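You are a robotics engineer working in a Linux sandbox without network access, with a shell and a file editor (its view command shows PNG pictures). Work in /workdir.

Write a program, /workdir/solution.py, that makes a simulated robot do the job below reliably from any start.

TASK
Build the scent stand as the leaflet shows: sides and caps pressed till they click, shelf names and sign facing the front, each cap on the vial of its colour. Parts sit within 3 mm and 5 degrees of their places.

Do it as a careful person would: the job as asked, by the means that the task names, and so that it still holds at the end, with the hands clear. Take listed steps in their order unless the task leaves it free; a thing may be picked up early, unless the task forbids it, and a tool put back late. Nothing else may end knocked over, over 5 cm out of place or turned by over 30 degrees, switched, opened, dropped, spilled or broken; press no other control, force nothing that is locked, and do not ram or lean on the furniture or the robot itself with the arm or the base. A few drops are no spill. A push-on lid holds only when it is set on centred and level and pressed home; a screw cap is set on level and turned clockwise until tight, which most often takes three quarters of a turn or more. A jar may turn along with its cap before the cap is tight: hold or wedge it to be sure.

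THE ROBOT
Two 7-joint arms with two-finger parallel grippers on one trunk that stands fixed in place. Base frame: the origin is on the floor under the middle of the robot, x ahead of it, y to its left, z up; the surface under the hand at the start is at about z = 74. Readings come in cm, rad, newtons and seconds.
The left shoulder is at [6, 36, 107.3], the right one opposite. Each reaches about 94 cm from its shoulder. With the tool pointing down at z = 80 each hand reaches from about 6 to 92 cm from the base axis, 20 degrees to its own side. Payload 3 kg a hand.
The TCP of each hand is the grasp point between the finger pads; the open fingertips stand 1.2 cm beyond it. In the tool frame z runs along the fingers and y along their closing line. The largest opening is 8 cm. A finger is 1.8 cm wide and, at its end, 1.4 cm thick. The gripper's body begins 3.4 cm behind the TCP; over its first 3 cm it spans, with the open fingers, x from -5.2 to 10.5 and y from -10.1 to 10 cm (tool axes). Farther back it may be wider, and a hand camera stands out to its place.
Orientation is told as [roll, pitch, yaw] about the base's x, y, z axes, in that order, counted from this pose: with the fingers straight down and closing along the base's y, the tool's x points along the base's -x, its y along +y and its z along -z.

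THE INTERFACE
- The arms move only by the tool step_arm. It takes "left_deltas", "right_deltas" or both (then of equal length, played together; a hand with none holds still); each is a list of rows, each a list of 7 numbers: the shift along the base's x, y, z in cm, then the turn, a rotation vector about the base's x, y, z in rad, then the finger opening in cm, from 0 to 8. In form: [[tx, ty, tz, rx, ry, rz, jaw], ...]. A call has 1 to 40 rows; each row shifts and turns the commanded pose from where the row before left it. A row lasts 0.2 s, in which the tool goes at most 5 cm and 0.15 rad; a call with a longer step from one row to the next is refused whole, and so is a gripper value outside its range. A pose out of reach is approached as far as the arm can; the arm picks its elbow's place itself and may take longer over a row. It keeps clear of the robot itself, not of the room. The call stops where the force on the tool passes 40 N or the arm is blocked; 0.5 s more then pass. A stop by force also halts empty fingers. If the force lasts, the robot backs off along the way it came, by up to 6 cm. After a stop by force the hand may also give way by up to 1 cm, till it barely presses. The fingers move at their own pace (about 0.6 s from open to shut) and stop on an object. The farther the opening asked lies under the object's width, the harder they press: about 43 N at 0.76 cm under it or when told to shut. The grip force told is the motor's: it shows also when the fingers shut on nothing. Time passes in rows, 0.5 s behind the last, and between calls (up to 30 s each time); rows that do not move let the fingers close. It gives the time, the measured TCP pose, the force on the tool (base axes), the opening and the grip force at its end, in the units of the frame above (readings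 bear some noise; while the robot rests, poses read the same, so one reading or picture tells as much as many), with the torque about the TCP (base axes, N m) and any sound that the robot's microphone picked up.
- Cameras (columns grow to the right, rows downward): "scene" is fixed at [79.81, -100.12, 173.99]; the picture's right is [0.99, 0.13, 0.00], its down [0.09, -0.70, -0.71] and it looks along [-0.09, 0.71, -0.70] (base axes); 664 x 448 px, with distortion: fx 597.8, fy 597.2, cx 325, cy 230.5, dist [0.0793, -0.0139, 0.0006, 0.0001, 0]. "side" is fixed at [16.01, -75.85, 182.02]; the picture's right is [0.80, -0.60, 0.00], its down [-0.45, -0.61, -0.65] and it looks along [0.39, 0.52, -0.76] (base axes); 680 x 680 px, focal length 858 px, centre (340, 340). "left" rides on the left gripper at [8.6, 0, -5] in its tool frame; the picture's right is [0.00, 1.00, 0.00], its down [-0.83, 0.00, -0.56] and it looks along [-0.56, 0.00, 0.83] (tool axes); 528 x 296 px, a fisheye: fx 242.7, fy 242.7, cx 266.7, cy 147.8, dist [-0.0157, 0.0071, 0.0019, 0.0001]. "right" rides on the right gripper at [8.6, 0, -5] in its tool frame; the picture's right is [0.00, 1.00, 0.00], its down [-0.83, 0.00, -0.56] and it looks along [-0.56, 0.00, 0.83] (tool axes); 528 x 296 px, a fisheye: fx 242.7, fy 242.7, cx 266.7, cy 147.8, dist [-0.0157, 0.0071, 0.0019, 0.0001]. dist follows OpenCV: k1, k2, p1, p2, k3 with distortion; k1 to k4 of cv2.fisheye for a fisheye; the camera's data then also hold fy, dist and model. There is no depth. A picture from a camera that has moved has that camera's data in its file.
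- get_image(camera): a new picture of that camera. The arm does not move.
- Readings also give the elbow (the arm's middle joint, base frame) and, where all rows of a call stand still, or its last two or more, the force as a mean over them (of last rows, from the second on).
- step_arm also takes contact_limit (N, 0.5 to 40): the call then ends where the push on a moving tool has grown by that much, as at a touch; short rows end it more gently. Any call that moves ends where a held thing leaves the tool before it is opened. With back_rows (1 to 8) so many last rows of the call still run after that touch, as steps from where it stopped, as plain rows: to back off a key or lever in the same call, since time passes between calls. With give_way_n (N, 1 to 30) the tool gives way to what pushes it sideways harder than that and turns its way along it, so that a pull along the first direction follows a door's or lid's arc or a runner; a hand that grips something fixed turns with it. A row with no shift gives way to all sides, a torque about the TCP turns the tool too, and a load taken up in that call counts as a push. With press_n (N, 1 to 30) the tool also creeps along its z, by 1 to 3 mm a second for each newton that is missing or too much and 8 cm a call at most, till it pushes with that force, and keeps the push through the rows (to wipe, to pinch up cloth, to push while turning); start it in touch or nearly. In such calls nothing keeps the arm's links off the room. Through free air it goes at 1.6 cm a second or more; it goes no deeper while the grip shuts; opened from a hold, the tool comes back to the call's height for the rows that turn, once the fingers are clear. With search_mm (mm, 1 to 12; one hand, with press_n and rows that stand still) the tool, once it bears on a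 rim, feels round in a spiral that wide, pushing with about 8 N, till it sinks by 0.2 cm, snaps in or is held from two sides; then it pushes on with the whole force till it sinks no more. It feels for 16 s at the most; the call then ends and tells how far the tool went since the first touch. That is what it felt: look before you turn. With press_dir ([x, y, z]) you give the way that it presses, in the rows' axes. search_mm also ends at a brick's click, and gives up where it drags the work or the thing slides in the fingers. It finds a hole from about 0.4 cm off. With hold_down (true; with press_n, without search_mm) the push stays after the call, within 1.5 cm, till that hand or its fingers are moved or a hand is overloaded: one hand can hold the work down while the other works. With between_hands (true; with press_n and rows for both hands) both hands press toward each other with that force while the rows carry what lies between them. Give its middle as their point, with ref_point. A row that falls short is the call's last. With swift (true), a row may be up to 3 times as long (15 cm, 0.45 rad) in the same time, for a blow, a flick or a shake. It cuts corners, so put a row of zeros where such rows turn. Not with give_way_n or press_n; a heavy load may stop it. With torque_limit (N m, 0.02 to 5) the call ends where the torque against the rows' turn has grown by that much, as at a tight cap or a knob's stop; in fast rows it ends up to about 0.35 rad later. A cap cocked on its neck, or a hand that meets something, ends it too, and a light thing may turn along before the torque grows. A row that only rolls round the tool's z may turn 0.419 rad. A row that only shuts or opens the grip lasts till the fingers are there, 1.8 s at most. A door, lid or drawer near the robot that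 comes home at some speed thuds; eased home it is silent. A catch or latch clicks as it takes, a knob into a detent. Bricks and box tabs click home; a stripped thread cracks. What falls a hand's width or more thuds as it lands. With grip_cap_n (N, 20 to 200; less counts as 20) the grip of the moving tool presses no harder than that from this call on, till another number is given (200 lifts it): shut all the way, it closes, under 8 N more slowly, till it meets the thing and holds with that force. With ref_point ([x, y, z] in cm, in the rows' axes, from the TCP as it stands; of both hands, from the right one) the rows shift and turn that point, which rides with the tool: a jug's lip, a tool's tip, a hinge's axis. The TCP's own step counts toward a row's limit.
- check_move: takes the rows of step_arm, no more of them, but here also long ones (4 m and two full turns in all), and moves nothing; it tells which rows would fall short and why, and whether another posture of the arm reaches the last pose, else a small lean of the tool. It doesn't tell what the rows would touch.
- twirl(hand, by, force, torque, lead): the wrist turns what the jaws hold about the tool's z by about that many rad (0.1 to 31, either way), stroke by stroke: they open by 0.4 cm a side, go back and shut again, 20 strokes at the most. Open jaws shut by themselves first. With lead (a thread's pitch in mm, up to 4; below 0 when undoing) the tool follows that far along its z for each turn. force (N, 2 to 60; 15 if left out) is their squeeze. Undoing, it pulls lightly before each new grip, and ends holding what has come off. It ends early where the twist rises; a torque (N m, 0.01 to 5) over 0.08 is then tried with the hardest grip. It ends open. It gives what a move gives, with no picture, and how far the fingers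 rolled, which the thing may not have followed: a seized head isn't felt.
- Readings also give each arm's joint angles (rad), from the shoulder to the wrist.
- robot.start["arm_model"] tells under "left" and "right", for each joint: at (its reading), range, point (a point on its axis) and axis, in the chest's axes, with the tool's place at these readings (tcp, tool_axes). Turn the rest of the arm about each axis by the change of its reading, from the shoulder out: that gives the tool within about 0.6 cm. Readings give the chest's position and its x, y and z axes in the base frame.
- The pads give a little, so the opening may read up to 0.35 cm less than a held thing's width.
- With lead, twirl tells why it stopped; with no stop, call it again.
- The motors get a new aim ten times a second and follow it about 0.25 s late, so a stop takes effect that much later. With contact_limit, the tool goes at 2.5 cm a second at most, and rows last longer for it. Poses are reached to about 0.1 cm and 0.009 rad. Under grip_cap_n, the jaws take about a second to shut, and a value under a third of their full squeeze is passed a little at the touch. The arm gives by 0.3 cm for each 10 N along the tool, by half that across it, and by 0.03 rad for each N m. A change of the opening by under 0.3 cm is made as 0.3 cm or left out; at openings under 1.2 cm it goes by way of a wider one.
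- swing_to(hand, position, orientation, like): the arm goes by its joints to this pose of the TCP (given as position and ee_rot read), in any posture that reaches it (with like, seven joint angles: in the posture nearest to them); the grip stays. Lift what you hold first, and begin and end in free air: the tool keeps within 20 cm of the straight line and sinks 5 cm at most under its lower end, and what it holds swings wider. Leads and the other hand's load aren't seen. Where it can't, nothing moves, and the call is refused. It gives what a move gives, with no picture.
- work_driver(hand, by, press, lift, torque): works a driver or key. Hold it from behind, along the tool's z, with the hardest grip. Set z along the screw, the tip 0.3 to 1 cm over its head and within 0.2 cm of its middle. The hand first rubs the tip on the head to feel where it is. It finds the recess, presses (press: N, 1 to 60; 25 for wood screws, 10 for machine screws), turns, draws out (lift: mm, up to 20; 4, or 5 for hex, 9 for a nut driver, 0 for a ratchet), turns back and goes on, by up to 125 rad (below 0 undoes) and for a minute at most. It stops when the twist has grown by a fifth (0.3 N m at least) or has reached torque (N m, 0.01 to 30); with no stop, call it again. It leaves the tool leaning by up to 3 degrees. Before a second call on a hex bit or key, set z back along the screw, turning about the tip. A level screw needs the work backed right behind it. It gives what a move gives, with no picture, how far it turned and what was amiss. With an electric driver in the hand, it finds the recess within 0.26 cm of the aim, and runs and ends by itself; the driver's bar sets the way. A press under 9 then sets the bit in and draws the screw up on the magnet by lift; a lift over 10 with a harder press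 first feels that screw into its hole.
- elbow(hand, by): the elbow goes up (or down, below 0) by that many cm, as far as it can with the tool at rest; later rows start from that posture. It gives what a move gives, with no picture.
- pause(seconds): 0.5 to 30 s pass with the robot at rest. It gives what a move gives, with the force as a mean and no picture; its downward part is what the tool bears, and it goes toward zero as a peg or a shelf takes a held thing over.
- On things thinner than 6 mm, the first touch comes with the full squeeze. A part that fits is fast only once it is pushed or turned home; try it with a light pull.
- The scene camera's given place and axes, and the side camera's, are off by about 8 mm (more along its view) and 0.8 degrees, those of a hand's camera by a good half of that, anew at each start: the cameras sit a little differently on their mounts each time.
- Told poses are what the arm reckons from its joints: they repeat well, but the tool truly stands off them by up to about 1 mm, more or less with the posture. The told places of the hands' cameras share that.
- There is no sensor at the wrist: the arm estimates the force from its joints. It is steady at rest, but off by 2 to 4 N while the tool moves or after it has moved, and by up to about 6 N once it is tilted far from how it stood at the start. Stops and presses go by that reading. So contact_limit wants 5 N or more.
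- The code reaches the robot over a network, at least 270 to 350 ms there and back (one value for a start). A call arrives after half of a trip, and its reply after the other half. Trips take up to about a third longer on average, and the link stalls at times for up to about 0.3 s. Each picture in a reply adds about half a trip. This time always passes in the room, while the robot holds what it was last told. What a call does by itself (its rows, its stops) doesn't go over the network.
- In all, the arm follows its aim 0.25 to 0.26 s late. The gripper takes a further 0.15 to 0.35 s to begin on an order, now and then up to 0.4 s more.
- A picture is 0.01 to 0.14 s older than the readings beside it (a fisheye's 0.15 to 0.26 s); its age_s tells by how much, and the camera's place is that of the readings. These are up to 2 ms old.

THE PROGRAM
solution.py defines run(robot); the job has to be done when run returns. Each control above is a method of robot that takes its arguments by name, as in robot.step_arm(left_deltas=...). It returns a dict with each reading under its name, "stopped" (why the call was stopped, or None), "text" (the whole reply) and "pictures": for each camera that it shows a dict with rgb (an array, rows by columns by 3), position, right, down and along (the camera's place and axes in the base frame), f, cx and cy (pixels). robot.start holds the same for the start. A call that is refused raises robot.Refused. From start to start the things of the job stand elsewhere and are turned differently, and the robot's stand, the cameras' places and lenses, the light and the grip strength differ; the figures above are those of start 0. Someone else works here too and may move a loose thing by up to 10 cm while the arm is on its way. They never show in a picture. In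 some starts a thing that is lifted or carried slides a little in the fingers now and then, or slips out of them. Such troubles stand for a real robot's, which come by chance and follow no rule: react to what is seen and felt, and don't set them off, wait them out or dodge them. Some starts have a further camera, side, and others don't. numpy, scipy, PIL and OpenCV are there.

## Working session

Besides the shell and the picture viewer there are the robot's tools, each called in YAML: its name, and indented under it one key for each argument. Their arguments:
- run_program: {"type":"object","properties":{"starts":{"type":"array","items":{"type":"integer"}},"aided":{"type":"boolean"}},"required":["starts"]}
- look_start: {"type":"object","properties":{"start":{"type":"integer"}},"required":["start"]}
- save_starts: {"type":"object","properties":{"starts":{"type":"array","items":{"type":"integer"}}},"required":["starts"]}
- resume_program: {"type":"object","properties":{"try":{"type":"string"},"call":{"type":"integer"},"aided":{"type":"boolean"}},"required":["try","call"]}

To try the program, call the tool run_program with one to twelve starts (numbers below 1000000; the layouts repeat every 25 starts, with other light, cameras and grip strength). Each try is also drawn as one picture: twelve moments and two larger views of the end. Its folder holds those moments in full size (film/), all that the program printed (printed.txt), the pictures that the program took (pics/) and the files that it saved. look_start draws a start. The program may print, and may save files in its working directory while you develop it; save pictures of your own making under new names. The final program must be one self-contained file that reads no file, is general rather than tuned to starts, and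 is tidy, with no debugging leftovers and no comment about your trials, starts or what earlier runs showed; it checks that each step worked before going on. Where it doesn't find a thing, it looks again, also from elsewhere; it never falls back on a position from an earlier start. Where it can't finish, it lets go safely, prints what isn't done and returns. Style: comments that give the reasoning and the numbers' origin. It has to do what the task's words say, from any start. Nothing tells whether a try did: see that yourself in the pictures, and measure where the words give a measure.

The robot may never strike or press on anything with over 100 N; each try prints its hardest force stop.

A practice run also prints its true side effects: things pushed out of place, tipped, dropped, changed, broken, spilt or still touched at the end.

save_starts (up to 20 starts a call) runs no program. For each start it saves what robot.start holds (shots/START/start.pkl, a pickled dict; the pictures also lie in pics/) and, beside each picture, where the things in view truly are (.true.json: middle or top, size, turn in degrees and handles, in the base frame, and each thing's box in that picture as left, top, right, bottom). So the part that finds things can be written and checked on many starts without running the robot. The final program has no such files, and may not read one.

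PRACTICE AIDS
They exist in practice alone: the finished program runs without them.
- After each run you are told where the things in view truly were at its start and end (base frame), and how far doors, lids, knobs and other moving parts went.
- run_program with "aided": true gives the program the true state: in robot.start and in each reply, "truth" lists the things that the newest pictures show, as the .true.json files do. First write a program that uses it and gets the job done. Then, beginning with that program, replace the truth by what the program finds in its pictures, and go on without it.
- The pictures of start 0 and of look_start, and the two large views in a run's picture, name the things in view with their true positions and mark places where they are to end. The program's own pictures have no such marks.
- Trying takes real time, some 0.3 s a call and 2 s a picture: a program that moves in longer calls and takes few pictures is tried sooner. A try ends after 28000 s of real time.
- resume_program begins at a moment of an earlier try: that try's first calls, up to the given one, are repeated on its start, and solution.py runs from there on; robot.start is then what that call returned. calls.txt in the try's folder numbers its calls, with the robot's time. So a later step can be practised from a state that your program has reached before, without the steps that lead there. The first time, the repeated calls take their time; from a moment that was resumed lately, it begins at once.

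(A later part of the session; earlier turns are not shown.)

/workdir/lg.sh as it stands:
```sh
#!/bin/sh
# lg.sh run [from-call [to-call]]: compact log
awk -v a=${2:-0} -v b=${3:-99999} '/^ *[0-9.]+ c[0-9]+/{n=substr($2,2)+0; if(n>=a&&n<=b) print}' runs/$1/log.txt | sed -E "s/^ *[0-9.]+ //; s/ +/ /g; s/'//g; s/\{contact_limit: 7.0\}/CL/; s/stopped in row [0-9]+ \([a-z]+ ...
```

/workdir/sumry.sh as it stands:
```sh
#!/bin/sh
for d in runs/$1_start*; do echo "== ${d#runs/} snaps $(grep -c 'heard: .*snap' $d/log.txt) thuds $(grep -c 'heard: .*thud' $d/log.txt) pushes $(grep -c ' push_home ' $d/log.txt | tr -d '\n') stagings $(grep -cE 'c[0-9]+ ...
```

run_program:
  starts: [242,243,244,245,246,247,248,249,250,251]

```text
start 242: the program ran to its end; ended at 1072 s after 436 calls; force stops 0; side effects: none; picture: runs/042_start242/film.png
truly, at the start (base frame, cm): stand board middle [66.8, 2.4, 74.9], turned -90.0 degrees; brown shelf middle [69.1, 26.0, 74.9], turned 3.0 degrees; orange vial middle [82.1, -21.0, 76.9], turned 18.0 degrees; blue vial middle [69.8, -20.0, 76.9], turned -26.0 degrees; pink shelf middle [81.3, 2.0, 74.9], turned -90.0 degrees; red vial middle [68.0, -30.5, 76.9], turned 19.0 degrees; purple vial middle [75.9, -24.6, 76.9], turned 33.0 degrees; cream shelf middle [65.7, 17.8, 74.9], turned -2.0 degrees; yellow vial middle [69.6, -25.3, 76.9], turned -9.0 degrees; green vial middle [76.2, -18.7, 76.9], turned -13.0 degrees; name board middle [67.0, -13.0, 76.1], turned -180.0 degrees; stepped side middle [76.6, 42.2, 82.5], turned -124.0 degrees; stepped side middle [73.3, 37.2, 82.5], turned -124.0 degrees; orange cap middle [54.2, -23.9, 74.9], turned 174.0 degrees; blue cap middle [70.4, -35.9, 74.9],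 turned -83.0 degrees; red cap middle [51.0, -6.6, 74.9], turned -69.0 degrees
truly, at the end (base frame, cm): stand board middle [66.7, 2.4, 74.9], turned -90.0 degrees; brown shelf middle [60.7, 2.3, 78.5], turned -90.0 degrees; orange vial middle [60.7, 6.3, 81.3], turned -51.0 degrees; blue vial middle [60.7, -1.6, 81.3], turned 20.0 degrees; pink shelf middle [65.9, 2.4, 81.5], turned -90.0 degrees; red vial middle [65.9, 6.4, 84.3], turned -121.0 degrees; purple vial middle [66.0, -1.6, 84.3], turned -1.0 degrees; cream shelf middle [71.0, 2.4, 84.5], turned -90.0 degrees; yellow vial middle [71.1, 6.4, 87.3], turned -114.0 degrees; green vial middle [71.1, -1.6, 87.3], turned -69.0 degrees; name board middle [74.5, 2.4, 91.4], turned -90.0 degrees; stepped side middle [66.7, -6.1, 82.7], turned -89.0 degrees; stepped side middle [66.7, 10.9, 82.7], turned -89.0 degrees; orange cap middle [60.7, 6.3, 83.8], turned 30.0 degrees; blue cap middle [60.7, -1.6, 83.8], turned -2.0 degrees; red cap middle [65.9, 6.4, 86.8], turned -83.0 degrees

start 243: the program ran to its end; ended at 1218 s after 469 calls; force stops 0; side effects: none; picture: runs/042_start243/film.png
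truly, at the start (base frame, cm): stand board middle [61.3, -8.0, 74.9], turned -91.0 degrees; brown shelf middle [67.8, 14.9, 74.9], turned -1.0 degrees; orange vial middle [74.2, -35.5, 76.9], turned 3.0 degrees; blue vial middle [64.9, -30.5, 76.9], turned -1.0 degrees; pink shelf middle [75.8, -11.6, 74.9], turned -87.0 degrees; red vial middle [76.3, -30.0, 76.9], turned -2.0 degrees; purple vial middle [69.5, -40.6, 76.9], turned -16.0 degrees; cream shelf middle [62.0, 8.3, 74.9], turned 0.0 degrees; yellow vial middle [60.6, -39.9, 76.9], turned 4.0 degrees; green vial middle [70.3, -27.7, 76.9], turned 23.0 degrees; name board middle [54.1, -23.5, 76.1], turned 178.0 degrees; stepped side middle [63.1, 30.4, 82.5], turned -102.0 degrees; stepped side middle [61.9, 24.5, 82.5], turned -102.0 degrees; orange cap middle [46.9, -38.5, 74.9], turned -76.0 degrees; blue cap middle [45.1, -31.7, 74.9], turned 32.0 degrees; red cap middle [56.1, -28.1, 74.9], turned -99.0 degrees
truly, at the end (base frame, cm): stand board middle [61.3, -8.0, 74.9], turned -91.0 degrees; brown shelf middle [55.1, -7.9, 78.5], turned -91.0 degrees; orange vial middle [55.2, -3.9, 81.3], turned 1.0 degrees; blue vial middle [55.1, -12.0, 81.3], turned -43.0 degrees; pink shelf middle [60.4, -8.0, 81.5], turned -91.0 degrees; red vial middle [60.5, -4.0, 84.3], turned -71.0 degrees; purple vial middle [60.4, -12.0, 84.3], turned 49.0 degrees; cream shelf middle [65.7, -8.1, 84.5], turned -91.0 degrees; yellow vial middle [65.8, -4.1, 87.3], turned -90.0 degrees; green vial middle [65.7, -12.1, 87.3], turned -46.0 degrees; name board middle [69.1, -8.1, 91.4], turned -91.0 degrees; stepped side middle [61.2, -16.5, 82.7], turned -91.0 degrees; stepped side middle [61.4, 0.5, 82.7],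 turned -91.0 degrees; orange cap middle [55.2, -3.9, 83.8], turned 57.0 degrees; blue cap middle [55.1, -12.0, 83.8], turned 131.0 degrees; red cap middle [60.5, -4.0, 86.8], turned -157.0 degrees

start 244: the program ran to its end; ended at 1036 s after 427 calls; force stops 0; side effects: none; picture: runs/042_start244/film.png
truly, at the start (base frame, cm): stand board middle [66.6, -3.9, 74.9], turned -89.0 degrees; brown shelf middle [67.2, 21.8, 74.9], turned -1.0 degrees; orange vial middle [87.7, -22.2, 76.9], turned -7.0 degrees; blue vial middle [68.5, -24.0, 76.9], turned 0.0 degrees; pink shelf middle [82.9, -4.8, 74.9], turned -84.0 degrees; red vial middle [81.7, -30.8, 76.9], turned -77.0 degrees; purple vial middle [76.0, -40.6, 76.9], turned -14.0 degrees; cream shelf middle [63.1, 14.6, 74.9], turned -1.0 degrees; yellow vial middle [76.0, -31.4, 76.9], turned 131.0 degrees; green vial middle [75.9, -25.7, 76.9], turned -30.0 degrees; name board middle [70.8, -18.7, 76.1], turned -179.0 degrees; stepped side middle [75.3, 35.0, 82.5], turned -96.0 degrees; stepped side middle [74.7, 29.1, 82.5], turned -96.0 degrees; orange cap middle [51.2, -20.5, 74.9], turned -77.0 degrees; blue cap middle [69.7, -39.4, 74.9], turned -62.0 degrees; red cap middle [63.7, -23.9, 74.9], turned -128.0 degrees
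truly, at the end (base frame, cm): stand board middle [66.6, -3.9, 74.9], turned -89.0 degrees; brown shelf middle [60.5, -3.9, 78.5], turned -89.0 degrees; orange vial middle [60.5, 0.0, 81.3], turned -83.0 degrees; blue vial middle [60.6, -7.8, 81.3], turned -72.0 degrees; pink shelf middle [65.7, -3.8, 81.5], turned -89.0 degrees; red vial middle [65.7, 0.2, 84.3], turned -98.0 degrees; purple vial middle [65.9, -7.9, 84.3], turned 44.0 degrees; cream shelf middle [70.9, -3.8, 84.5], turned -89.0 degrees; yellow vial middle [70.9, 0.1, 87.3], turned 16.0 degrees; green vial middle [71.0, -7.8, 87.3], turned -124.0 degrees; name board middle [74.4, -3.8, 91.4], turned -89.0 degrees; stepped side middle [66.7, -12.4, 82.7], turned -89.0 degrees; stepped side middle [66.4, 4.6, 82.7], turned -89.0 degrees; orange cap middle [60.5, 0.0, 83.8], turned 6.0 degrees; blue cap middle [60.6, -7.8, 83.8], turned -103.0 degrees; red cap middle [65.7, 0.2, 86.8], turned 170.0 degrees

start 245: the program ran to its end; ended at 961 s after 415 calls; force stops 0; side effects: none; picture: runs/042_start245/film.png
truly, at the start (base frame, cm): stand board middle [57.2, 4.0, 74.9], turned -4.0 degrees; brown shelf middle [68.6, 27.5, 74.9], turned 0.0 degrees; orange vial middle [81.4, -25.5, 76.9], turned 31.0 degrees; blue vial middle [73.2, -19.9, 76.9], turned 18.0 degrees; pink shelf middle [86.0, 0.8, 74.9], turned -87.0 degrees; red vial middle [75.2, -31.1, 76.9], turned -18.0 degrees; purple vial middle [88.0, -29.9, 76.9], turned 3.0 degrees; cream shelf middle [77.7, 18.8, 74.9], turned 1.0 degrees; yellow vial middle [86.9, -19.0, 76.9], turned 8.0 degrees; green vial middle [79.1, -16.0, 76.9], turned -16.0 degrees; name board middle [69.6, -9.7, 76.1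], turned -177.0 degrees; stepped side middle [66.6, 42.6, 82.5], turned -102.0 degrees; stepped side middle [65.4, 36.8, 82.5], turned -102.0 degrees; orange cap middle [53.2, -16.2, 74.9], turned -106.0 degrees; blue cap middle [68.4, -35.5, 74.9], turned -63.0 degrees; red cap middle [67.7, -18.3, 74.9], turned -92.0 degrees
truly, at the end (base frame, cm): stand board middle [57.2, 4.0, 74.9], turned -4.0 degrees; brown shelf middle [56.8, -2.1, 78.5], turned -4.0 degrees; orange vial middle [52.8, -2.0, 81.3], turned -61.0 degrees; blue vial middle [60.9, -2.4, 81.3], turned 154.0 degrees; pink shelf middle [57.2, 3.0, 81.5], turned -4.0 degrees; red vial middle [53.3, 3.3, 84.3], turned 118.0 degrees; purple vial middle [61.2, 2.7, 84.3], turned 96.0 degrees; cream shelf middle [57.5, 8.4, 84.5], turned -4.0 degrees; yellow vial middle [53.5, 8.7, 87.3], turned 85.0 degrees; green vial middle [61.6, 8.1, 87.3], turned -23.0 degrees; name board middle [57.6, 11.9, 91.4], turned -4.0 degrees; stepped side middle [65.7, 3.5, 82.7], turned -4.0 degrees; stepped side middle [48.7, 4.5, 82.7], turned -4.0 degrees; orange cap middle [52.8, -2.0, 83.8], turned 78.0 degrees; blue cap middle [60.9, -2.4, 83.8], turned 99.0 degrees; red cap middle [53.3, 3.3, 86.8], turned 26.0 degrees

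start 246: the program ran to its end; ended at 928 s after 410 calls; force stops 0; side effects: none; picture: runs/042_start246/film.png
truly, at the start (base frame, cm): stand board middle [56.9, 6.8, 74.9], turned -8.0 degrees; brown shelf middle [75.7, 31.0, 74.9], turned -6.0 degrees; orange vial middle [81.0, -21.0, 76.9], turned -2.0 degrees; blue vial middle [80.8, -14.3, 76.9], turned 62.0 degrees; pink shelf middle [77.4, 4.3, 74.9], turned -103.0 degrees; red vial middle [69.0, -14.9, 76.9], turned -10.0 degrees; purple vial middle [69.6, -27.3, 76.9], turned -3.0 degrees; cream shelf middle [67.4, 22.4, 74.9], turned -4.0 degrees; yellow vial middle [74.4, -22.9, 76.9], turned 12.0 degrees; green vial middle [74.2, -14.2, 76.9], turned -9.0 degrees; name board middle [58.4, -6.7, 76.1], turned -179.0 degrees; stepped side middle [52.4, 46.8, 82.5], turned -62.0 degrees; stepped side middle [55.2, 41.4, 82.5], turned -62.0 degrees; orange cap middle [45.3, -13.5, 74.9], turned -89.0 degrees; blue cap middle [64.5, -28.0, 74.9], turned -106.0 degrees; red cap middle [63.9, -12.8, 74.9], turned -104.0 degrees
truly, at the end (base frame, cm): stand board middle [56.9, 6.8, 74.9], turned -8.0 degrees; brown shelf middle [56.2, 0.8, 78.5], turned -8.0 degrees; orange vial middle [52.3, 1.3, 81.3], turned 96.0 degrees; blue vial middle [60.2, 0.2, 81.3], turned 148.0 degrees; pink shelf middle [56.8, 5.9, 81.5], turned -8.0 degrees; red vial middle [52.9, 6.4, 84.3], turned 95.0 degrees; purple vial middle [60.8, 5.4, 84.3], turned -60.0 degrees; cream shelf middle [57.6, 11.1, 84.5], turned -8.0 degrees; yellow vial middle [53.7, 11.6, 87.3], turned -20.0 degrees; green vial middle [61.6, 10.5, 87.3], turned -14.0 degrees; name board middle [57.9, 14.6,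 91.4], turned -7.0 degrees; stepped side middle [65.4, 5.7, 82.7], turned -8.0 degrees; stepped side middle [48.5, 8.0, 82.7], turned -8.0 degrees; orange cap middle [52.3, 1.3, 83.8], turned 174.0 degrees; blue cap middle [60.2, 0.2, 83.8], turned -167.0 degrees; red cap middle [52.9, 6.4, 86.8], turned -77.0 degrees

start 247: the program ran to its end; ended at 996 s after 405 calls; force stops 0; side effects: none; picture: runs/042_start247/film.png
truly, at the start (base frame, cm): stand board middle [60.5, -8.5, 74.9], turned -92.0 degrees; brown shelf middle [55.8, 17.4, 74.9], turned 1.0 degrees; orange vial middle [74.3, -34.3, 76.9], turned -15.0 degrees; blue vial middle [66.7, -28.5, 76.9], turned -8.0 degrees; pink shelf middle [75.6, -8.8, 74.9], turned -96.0 degrees; red vial middle [62.8, -45.3, 76.9], turned -94.0 degrees; purple vial middle [75.1, -44.8, 76.9], turned -31.0 degrees; cream shelf middle [64.9, 9.0, 74.9], turned 0.0 degrees; yellow vial middle [67.3, -39.2, 76.9], turned -14.0 degrees; green vial middle [74.0, -28.0, 76.9], turned -107.0 degrees; name board middle [67.2, -22.6, 76.1], turned -180.0 degrees; stepped side middle [71.9, 32.0, 82.5], turned -92.0 degrees; stepped side middle [71.8, 26.0, 82.5], turned -92.0 degrees; orange cap middle [40.3, -28.3, 74.9], turned -78.0 degrees; blue cap middle [51.2, -34.7, 74.9], turned -110.0 degrees; red cap middle [43.3, -15.6, 74.9], turned -121.0 degrees
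truly, at the end (base frame, cm): stand board middle [60.5, -8.5, 74.9], turned -92.0 degrees; brown shelf middle [54.4, -8.3, 78.5], turned -92.0 degrees; orange vial middle [54.7, -4.4, 81.3], turned -98.0 degrees; blue vial middle [54.3, -12.3, 81.3], turned -66.0 degrees; pink shelf middle [59.7, -8.5, 81.5], turned -92.0 degrees; red vial middle [59.8, -4.6, 84.3], turned -20.0 degrees; purple vial middle [59.6, -12.6, 84.3], turned 36.0 degrees; cream shelf middle [64.9, -8.7, 84.5], turned -92.0 degrees; yellow vial middle [65.1, -4.8, 87.3], turned -96.0 degrees; green vial middle [64.8, -12.8, 87.3], turned -88.0 degrees; name board middle [68.3, -8.8, 91.4], turned -92.0 degrees; stepped side middle [60.2, -17.0, 82.7], turned -92.0 degrees; stepped side middle [60.8, 0.0, 82.7], turned -92.0 degrees; orange cap middle [54.7, -4.4, 83.8], turned 8.0 degrees; blue cap middle [54.3, -12.3, 83.8], turned 70.0 degrees; red cap middle [59.8, -4.6, 86.8], turned -129.0 degrees

start 248: the program ran to its end; ended at 1341 s after 460 calls; force stops 0; side effects: none; picture: runs/042_start248/film.png
truly, at the start (base frame, cm): stand board middle [63.6, -3.1, 74.9], turned -85.0 degrees; brown shelf middle [76.0, 23.4, 74.9], turned 4.0 degrees; orange vial middle [75.5, -29.3, 76.9], turned -100.0 degrees; blue vial middle [66.8, -22.1, 76.9], turned 5.0 degrees; pink shelf middle [81.3, -3.0, 74.9], turned -90.0 degrees; red vial middle [67.0, -39.4, 76.9], turned 10.0 degrees; purple vial middle [85.5, -30.7, 76.9], turned -1.0 degrees; cream shelf middle [65.2, 14.7, 74.9], turned 5.0 degrees; yellow vial middle [68.4, -30.8, 76.9], turned 9.0 degrees; green vial middle [81.1, -21.6, 76.9], turned -2.0 degrees; name board middle [65.1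, -17.7, 76.1], turned -178.0 degrees; stepped side middle [62.2, 39.1, 82.5], turned -60.0 degrees; stepped side middle [65.2, 33.9, 82.5], turned -60.0 degrees; orange cap middle [49.2, -31.3, 74.9], turned -83.0 degrees; blue cap middle [50.3, -26.6, 74.9], turned -97.0 degrees; red cap middle [48.9, -17.5, 74.9], turned -62.0 degrees
truly, at the end (base frame, cm): stand board middle [63.5, -3.1, 74.9], turned -85.0 degrees; brown shelf middle [57.4, -3.7, 78.5], turned -85.0 degrees; orange vial middle [56.9, 0.3, 81.3], turned -57.0 degrees; blue vial middle [57.7, -7.6, 81.3], turned -76.0 degrees; pink shelf middle [62.5, -3.2, 81.5], turned -85.0 degrees; red vial middle [67.1, -39.6, 76.9], turned 17.0 degrees; purple vial middle [85.5, -30.7, 76.9], turned -1.0 degrees; cream shelf middle [67.8, -2.7, 84.5], turned -85.0 degrees; yellow vial middle [68.4, -30.8, 76.9], turned 9.0 degrees; green vial middle [81.1, -21.6, 76.9], turned -2.0 degrees; name board middle [71.3, -2.3, 91.4], turned -85.0 degrees; stepped side middle [64.3, -11.5, 82.7], turned -84.0 degrees; stepped side middle [62.7, 5.4, 82.7], turned -85.0 degrees; orange cap middle [49.2, -31.3, 74.9], turned -83.0 degrees; blue cap middle [50.3, -26.6, 74.9], turned -97.0 degrees; red cap middle [48.9, -17.5, 74.9], turned -62.0 degrees
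Stopped: the red vial is not where it was.  Not done: red vial, purple vial, yellow vial, green vial, orange cap, blue cap, red cap, purple cap, yellow cap, green cap.

start 249: the program ran to its end; ended at 1292 s after 510 calls; force stops 0; side effects: none; picture: runs/042_start249/film.png
truly, at the start (base frame, cm): stand board middle [62.2, 6.9, 74.9], turned -82.0 degrees; brown shelf middle [67.3, 31.9, 74.9], turned -3.0 degrees; orange vial middle [80.7, -21.2, 76.9], turned -18.0 degrees; blue vial middle [68.5, -14.6, 76.9], turned 8.0 degrees; pink shelf middle [81.2, 0.6, 74.9], turned -94.0 degrees; red vial middle [68.6, -30.7, 76.9], turned -34.0 degrees; purple vial middle [78.7, -27.2, 76.9], turned 32.0 degrees; cream shelf middle [67.0, 23.3, 74.9], turned 0.0 degrees; yellow vial middle [72.6, -20.5, 76.9], turned -8.0 degrees; green vial middle [73.9, -15.0, 76.9], turned -12.0 degrees; name board middle [64.4, -9.0, 76.1], turned 176.0 degrees; stepped side middle [67.9, 46.9, 82.5], turned -112.0 degrees; stepped side middle [65.7, 41.3, 82.5], turned -112.0 degrees; orange cap middle [44.1, -16.2, 74.9], turned -113.0 degrees; blue cap middle [49.5, -18.7, 74.9], turned -59.0 degrees; red cap middle [62.7, -14.1, 74.9], turned -84.0 degrees
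truly, at the end (base frame, cm): stand board middle [62.2, 6.9, 74.9], turned -82.0 degrees; brown shelf middle [56.2, 6.0, 78.5], turned -82.0 degrees; orange vial middle [55.7, 10.0, 81.3], turned -28.0 degrees; blue vial middle [56.9, 2.1, 81.3], turned 64.0 degrees; pink shelf middle [61.4, 6.8, 81.5], turned -82.0 degrees; red vial middle [60.9, 10.8, 84.3], turned 178.0 degrees; purple vial middle [62.0, 2.8, 84.3], turned 94.0 degrees; cream shelf middle [66.5, 7.5, 84.5], turned -82.0 degrees; yellow vial middle [66.1, 11.5, 87.3], turned -128.0 degrees; green vial middle [67.1, 3.5, 87.3], turned -119.0 degrees; name board middle [69.9, 8.0, 91.4], turned -82.0 degrees; stepped side middle [63.4, -1.5, 82.7], turned -82.0 degrees; stepped side middle [61.0, 15.4, 82.7], turned -82.0 degrees; orange cap middle [55.7, 10.0, 83.8], turned -127.0 degrees; blue cap middle [56.9, 2.1, 83.8], turned 53.0 degrees; red cap middle [60.9, 10.8, 86.8], turned -139.0 degrees

start 250: the program ran to its end; ended at 1918 s after 718 calls; force stops 0; side effects: none; picture: runs/042_start250/film.png
truly, at the start (base frame, cm): stand board middle [69.0, -7.9, 74.9], turned -90.0 degrees; brown shelf middle [72.7, 15.9, 74.9], turned -6.0 degrees; orange vial middle [84.2, -35.1, 76.9], turned 39.0 degrees; blue vial middle [73.8, -29.5, 76.9], turned -98.0 degrees; pink shelf middle [84.4, -8.1, 74.9], turned -81.0 degrees; red vial middle [73.8, -41.8, 76.9], turned 14.0 degrees; purple vial middle [82.8, -45.2, 76.9], turned -31.0 degrees; cream shelf middle [72.7, 7.6, 74.9], turned -1.0 degrees; yellow vial middle [75.3, -35.4, 76.9], turned -23.0 degrees; green vial middle [85.4, -29.1, 76.9], turned 17.0 degrees; name board middle [77.7, -23.2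, 76.1], turned 175.0 degrees; stepped side middle [64.4, 29.9, 82.5], turned -90.0 degrees; stepped side middle [64.4, 23.9, 82.5], turned -90.0 degrees; orange cap middle [49.9, -28.2, 74.9], turned -100.0 degrees; blue cap middle [68.6, -42.3, 74.9], turned -96.0 degrees; red cap middle [67.7, -29.6, 74.9], turned 60.0 degrees
truly, at the end (base frame, cm): stand board middle [68.9, -8.2, 74.9], turned -89.0 degrees; brown shelf middle [62.9, -8.3, 78.5], turned -89.0 degrees; orange vial middle [62.9, -4.3, 81.3], turned -98.0 degrees; blue vial middle [63.0, -12.3, 81.3], turned -24.0 degrees; pink shelf middle [68.1, -8.3, 81.5], turned -89.0 degrees; red vial middle [68.1, -4.3, 84.3], turned 136.0 degrees; purple vial middle [68.2, -12.3, 84.3], turned -37.0 degrees; cream shelf middle [73.2, -8.0, 84.5], turned -89.0 degrees; yellow vial middle [73.1, -4.0, 87.3], turned -138.0 degrees; green vial middle [73.4, -12.0, 87.3], turned -41.0 degrees; name board middle [76.7, -8.0, 91.4], turned -89.0 degrees; stepped side middle [69.1, -16.7, 82.7], turned -89.0 degrees; stepped side middle [68.8, 0.3, 82.7], turned -89.0 degrees; orange cap middle [62.9, -4.3, 83.8], turned 138.0 degrees; blue cap middle [63.0, -12.3, 83.8], turned -102.0 degrees; red cap middle [68.1, -4.3, 86.8], turned -79.0 degrees

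start 251: the program ran to its end; ended at 971 s after 411 calls; force stops 0; side effects: none; picture: runs/042_start251/film.png
truly, at the start (base frame, cm): stand board middle [70.0, -8.7, 74.9], turned -88.0 degrees; brown shelf middle [69.0, 18.7, 74.9], turned 4.0 degrees; orange vial middle [87.6, -35.9, 76.9], turned -21.0 degrees; blue vial middle [74.1, -27.8, 76.9], turned 8.0 degrees; pink shelf middle [87.3, -8.7, 74.9], turned -89.0 degrees; red vial middle [72.8, -41.1, 76.9], turned -14.0 degrees; purple vial middle [84.7, -45.0, 76.9], turned 16.0 degrees; cream shelf middle [78.9, 8.5, 74.9], turned -9.0 degrees; yellow vial middle [79.6, -38.8, 76.9], turned -11.0 degrees; green vial middle [85.7, -29.8, 76.9], turned 120.0 degrees; name board middle [72.0, -23.0, 76.1], turned -180.0 degrees; stepped side middle [78.4, 32.8, 82.5], turned -81.0 degrees; stepped side middle [79.4, 26.9, 82.5], turned -81.0 degrees; orange cap middle [51.8, -30.8, 74.9], turned -102.0 degrees; blue cap middle [56.3, -40.8, 74.9], turned -44.0 degrees; red cap middle [75.0, -33.2, 74.9], turned -61.0 degrees
truly, at the end (base frame, cm): stand board middle [70.0, -8.6, 74.9], turned -88.0 degrees; brown shelf middle [64.0, -8.8, 78.5], turned -88.0 degrees; orange vial middle [63.8, -4.8, 81.3], turned -8.0 degrees; blue vial middle [64.2, -12.8, 81.3], turned -102.0 degrees; pink shelf middle [69.2, -8.6, 81.5], turned -88.0 degrees; red vial middle [69.0, -4.5, 84.3], turned 28.0 degrees; purple vial middle [69.4, -12.6, 84.3], turned 36.0 degrees; cream shelf middle [74.3, -8.4, 84.5], turned -88.0 degrees; yellow vial middle [74.3, -4.4, 87.3], turned 72.0 degrees; green vial middle [74.6, -12.3, 87.3], turned 62.0 degrees; name board middle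 [77.8, -8.3, 91.4], turned -87.0 degrees; stepped side middle [70.4, -17.1, 82.7], turned -88.0 degrees; stepped side middle [69.7, -0.1, 82.7], turned -87.0 degrees; orange cap middle [63.8, -4.8, 83.8], turned 12.0 degrees; blue cap middle [64.2, -12.8, 83.8], turned -17.0 degrees; red cap middle [69.1, -4.5, 86.8], turned -17.0 degrees
```

```bash
cd /workdir; W=170 ./sumry.sh 042 | cut -c1-170; W=190 ./lg.sh 042_start248 215 300 | grep -v " relax" | head -64
```

```text
== 042_start242 snaps 8 thuds 0 pushes 0 stagings 3 handovers 0 real 1292 s mounted 18
 c159 !! take the cream shelf is not where it was
== 042_start243 snaps 8 thuds 0 pushes 1 stagings 2 handovers 0 real 1384 s mounted 18
 c42 !! take the right arm stopped in row 6 (right hand): the force on the tool changed by as much as was asked; the commanded pose now lies on the row's line, as far alo
 c296 !! take the yellow vial has shifted in the fingers
== 042_start244 snaps 8 thuds 0 pushes 0 stagings 2 handovers 0 real 1247 s mounted 18
 c106 !! take the brown shelf is not where it was
== 042_start245 snaps 8 thuds 0 pushes 2 stagings 1 handovers 0 real 1172 s mounted 18
== 042_start246 snaps 8 thuds 0 pushes 2 stagings 2 handovers 0 real 1165 s mounted 18
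== 042_start247 snaps 8 thuds 0 pushes 1 stagings 2 handovers 0 real 1183 s mounted 18
== 042_start248 snaps 2 thuds 0 pushes 2 stagings 3 handovers 0 real 1386 s mounted 8
 c106 !! insert the right side slipped out of the fingers
 c134 !! insert the right side slipped out of the fingers
 c316 !! take the red vial has shifted in the fingers
 c343 !! drag the red vial is not where it was
 c362 !! take the red vial is not where it was
 c381 !! take the red vial is not where it was
 c400 !! take the red vial is not where it was
 c419 !! take the red vial is not where it was
 c438 !! take the red vial is not where it was
 c457 !! take the red vial is not where it was
== 042_start249 snaps 8 thuds 0 pushes 3 stagings 3 handovers 0 real 1496 s mounted 18
 c108 !! push_home the right side has jammed
 c186 !! take the pink shelf is not where it was
== 042_start250 snaps 8 thuds 3 pushes 0 stagings 7 handovers 2 real 2050 s mounted 18
 c152 !! take the cream shelf slipped out of the fingers
 c204 !! insert the cream shelf slipped out of the fingers
 c233 !! insert the cream shelf slipped out of the fingers
 c262 !! insert the cream shelf slipped out of the fingers
 c328 !! insert the orange vial slipped out of the fingers
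 c368 !! set_down the orange vial did not stay where it was left
 c434 !! insert the red vial did not go in
 c575 !! insert the red cap slipped out of the fingers
== 042_start251 snaps 8 thuds 0 pushes 0 stagings 3 handovers 0 real 1166 s mounted 18
c215 fit 215 board+ [.03 -.01 .01] [0 0 -.1] s.66/.62 n600
c215 fit 215 pink shelf [.10 -.02 -.01] [.5 -1.4 0] s.71/.66 n250
c215 accept pink shelf
c217 marks {pink shelf: [.0, .0, .0, .0, 1.7, .0, -1.7, 0]}
c217 take cream shelf left .80 h-85 l8 > h180 l8 grip[0 .1 2.3][38 0 74]
c219 fit 219 cream shelf [.02 -.08 .06] [0 -.1 -.1] s.60/.53 n285
c221 l CL [65.23 14.80 76.24] F [.4 -1.8 1.0] open 6.6 
c222 l [65.24 14.80 76.26] F [.3 -1.6 1.1] open 5.33 
c224 held 224 cream shelf [0 0 0] [0 0 .0] s.88
c224 set_down left .80 h-85 l8 > h180 l8 grip[0 .1 2.3][38 0 74]
c226 held 226 cream shelf [0 0 0] [0 0 0] s.84
c228 l CL [37.76 -.01 76.27] F [-.6 -2.0 3.4] open 5.33 TOUCH
c229 l [37.70 .06 76.25] F [-.6 -2.3 1.3] open 6.51 
c231 fit 231 cream shelf [.07 -.04 .01] [0 0 0] s.70/.66 n285
c231 take cream shelf right .80 h90 l-5 > h95 l-5 grip[-.1 0 1.6][68 -3 84]
c234 r {hand: right, by: np.float64(32.663162737248825)} [37.59 .03 82.22] F [0 -1.4 .5] open 6.14 
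c235 fit 235 cream shelf [-.02 .08 -.04] [.1 0 -.1] s.92/.84 n202
c237 r CL [37.56 .08 75.66] F [-.3 -.1 1.1] open 6.14 
c238 r [37.56 .08 75.66] F [-.5 -.1 1.2] open 4.77 
c240 held 240 cream shelf [0 0 0] [0 0 0] s.78
c240 insert right .80 h90 l-5 > h95 l-5 grip[-.1 0 1.6][68 -3 84]
c242 held 242 cream shelf [0 0 0] [0 .0 0] s.73
c242 fit 242 board+ [.01 0 .02] [0 .0 -.1] s.93/.90 n129
c244 r CL [67.76 -2.66 85.30] F [.5 -.5 1.3] open 4.77 
c245 r {P8, gw2} [67.79 -2.65 85.27] F [1.7 -.2 5.3] open 4.77 
c246 r [67.78 -2.66 85.27] F [.4 -1.2 1.5] open 6.08 
c249 fit 249 board+ [.03 -.01 -.01] [.1 0 0] s.82/.77 n542
c249 fit 249 cream shelf [.03 .02 -.10] [.5 .2 -.2] s.89/.81 n189
c249 accept cream shelf
c252 marks {cream shelf: [.0, .0, .0, .0, 1.7, .0, -1.7, 0]}
c252 take sign right .80 h90 l-20 > h-85 l-20 grip[0 .0 3.6][71 -2 89]
c255 r {hand: right, by: np.float64(32.663162737248825)} [47.47 -.01 83.59] F [1.3 -1.8 -2.0] open 3.07 
c256 fit 256 sign [-.01 0 .07] [0 0 .0] s.95/.95 n98
c258 r CL [47.50 .02 77.68] F [.8 -.4 0] open 3.07 
c259 r [47.53 0 77.70] F [.6 -.7 .3] open 1.8 
c261 held 261 sign [0 .00 0] [0 0 0] s1.00
c261 insert right .80 h90 l-20 > h-85 l-20 grip[0 .0 3.6][71 -2 89]
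c263 held 263 sign [0 .00 0] [0 .0 0] s1.00
c263 fit 263 board+ [-.01 .09 .02] [-.1 .2 -.2] s.89/.85 n404
c265 r CL [71.26 -2.28 93.02] F [-1.1 0 2.7] open 1.8 
c266 r {P8, gw2} [71.28 -2.28 93.00] F [-1.8 -.2 7.5] open 1.8 
c267 r [71.27 -2.28 93.00] F [-.8 .1 1.9] open 3.1 
c270 fit 270 board+ [.01 -.04 -.03] [0 0 -.1] s.93/.88 n520
c270 fit 270 sign [.01 -.07 .12] [.2 0 -.2] s.97/.97 n100
c270 accept sign
c273 marks {sign: [.0, .0, .0, .0, 1.7, .0, -1.7, 0]}
c273 take orange vial right 1.00 h-54 l0 > h-10 l-0 grip[0 .0 3.6][57 0 78]
c276 fit 276 orange vial [.16 .07 .05] [0 .0 0] s.86/.79 n37
c278 r CL [75.59 -29.18 77.61] F [-.8 .6 1.0] open 4.31 
c279 r [75.58 -29.19 77.60] F [-1.0 .6 1.1] open 3.01 
c281 held 281 orange vial [0 0 0] [0 0 0] s.71
c281 insert right 1.00 h-54 l0 > h-10 l-0 grip[0 .0 3.6][57 0 78]
c283 held 283 orange vial [0 0 0] [0 0 0] s.74
c283 fit 283 board+ [-.01 .02 -.07] [.1 -.2 .3] s.70/.65 n663
c283 fit 283 brown shelf [-.06 -.02 .01] [0 -.1 .1] s.79/.70 n270
c285 r CL [56.91 .36 81.92] F [.2 -.2 1.0] open 3.01 
c286 r {P8, gw2} [56.92 .37 81.91] F [-.1 -.3 8.5] open 3.01 
c287 r [56.90 .36 81.91] F [0 .3 1.1] open 4.31 
c290 fit 290 board+ [.07 -.01 -.07] [-.1 -.2 -.3] s.73/.71 n715
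c290 fit 290 orange vial [-.20 .08 .06] [0 .8 0] s.86/.76 n35
c290 accept orange vial
c290 take blue vial right 1.00 h72 l-5 > h-10 l-5 grip[0 .0 3.6][58 -8 78]
c292 fit 292 blue vial [-.01 .06 .05] [0 0 .0] s.80/.70 n40
c294 r CL [66.81 -22.02 77.68] F [.7 -.4 .5] open 4.31 
```

```bash
cd /workdir && W=200 ./lg.sh 042_start248 306 382 | grep -v " relax" | head -64; ls runs/042_start248 | grep "3[0-9][0-9]" | tr '\n' ' '
```

```text
c306 fit 306 board+ [.08 -.07 -.04] [.1 -.1 -.1] s.76/.72 n826
c306 fit 306 blue vial [-.06 .05 .07] [.1 1.1 0] s.83/.72 n35
c306 accept blue vial
c306 take red vial right 1.00 h-87 l-0 > h5 l1 grip[0 .0 3.6][62 1 81]
c308 fit 308 red vial [.06 .01 .01] [0 .0 0] s.80/.74 n45
c310 r CL [67.07 -39.33 77.63] F [-.1 -1.2 .2] open 4.31 
c311 r [67.05 -39.31 77.66] F [.3 -1.5 -.6] open 2.98 
c313 r [67.04 -39.36 80.17] F [.8 -1.6 -1.8] open 1.77 
c314 r CL [67.05 -39.35 80.15] F [.8 -1.8 -2.2] open 1.77 TOUCH
c315 r [67.06 -39.35 80.15] F [.9 -1.8 -2.2] open 4.28 
c316 !! take the red vial has shifted in the fingers
c316 recover
c319 review 
c327 seek red vial 
c327 search red vial .38 [50.0 -18.1 75.5] up[0 -1.0 0] views [321, 323, 325, 327]
c334 search red vial .16 [48.8 -16.7 75.5] up[0 -1.0 0] views [325, 327, 329, 331, 334]
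c341 search red vial .39 [59.7 -65.7 75.5] up[0 -1.0 -.1] views [325, 327, 337, 339, 341]
c341 checks green cap .90/.07, yellow cap .90/.03, purple cap .88/.05, blue cap .90/.04, orange cap .89/.03, yellow vial .77/.04, purple vial .76/.03
c341 clear_around red vial
c341 drag red vial right .80 h30 l30 > h30 l30 grip[.3 -3.4 1.8][51 -65 76]
c343 fit 343 red vial [.22 -.12 -.02] [0 .0 1.2] s.28/.24 n47
c343 !! drag the red vial is not where it was
c343 recover
c346 review 
c354 seek red vial 
c354 search red vial .34 [59.5 -65.5 75.6] up[0 -1.0 -.2] views [348, 350, 352, 354]
c360 search red vial .36 [59.3 -65.6 75.5] up[0 -1.0 0] views [352, 354, 356, 358, 360]
c360 take red vial right .80 h1 l0 > h-37 l-8 grip[-.2 0 1.2][48 -2 115]
c362 fit 362 red vial [.16 .08 .01] [0 0 -.3] s.20/.15 n46
c362 !! take the red vial is not where it was
c362 recover
c365 review 
c373 seek red vial 
c373 search red vial .33 [58.4 -65.6 75.5] up[0 -1.0 0] views [367, 369, 371, 373]
c379 search red vial .32 [57.7 -65.6 76.9] up[0 .0 1.0] views [371, 373, 375, 377, 379]
c379 take red vial right .80 h-31 l5 > h-10 l6 grip[0 0 4.0][62 1 81]
c381 fit 381 red vial [.10 -.42 .02] [0 .0 0] s.41/.41 n37
c381 !! take the red vial is not where it was
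c381 recover
ck306.pkl ck341.pkl ck360.pkl ck379.pkl ck398.pkl fit306.jpg fit308.jpg fit343.jpg fit362.jpg fit381.jpg 
```

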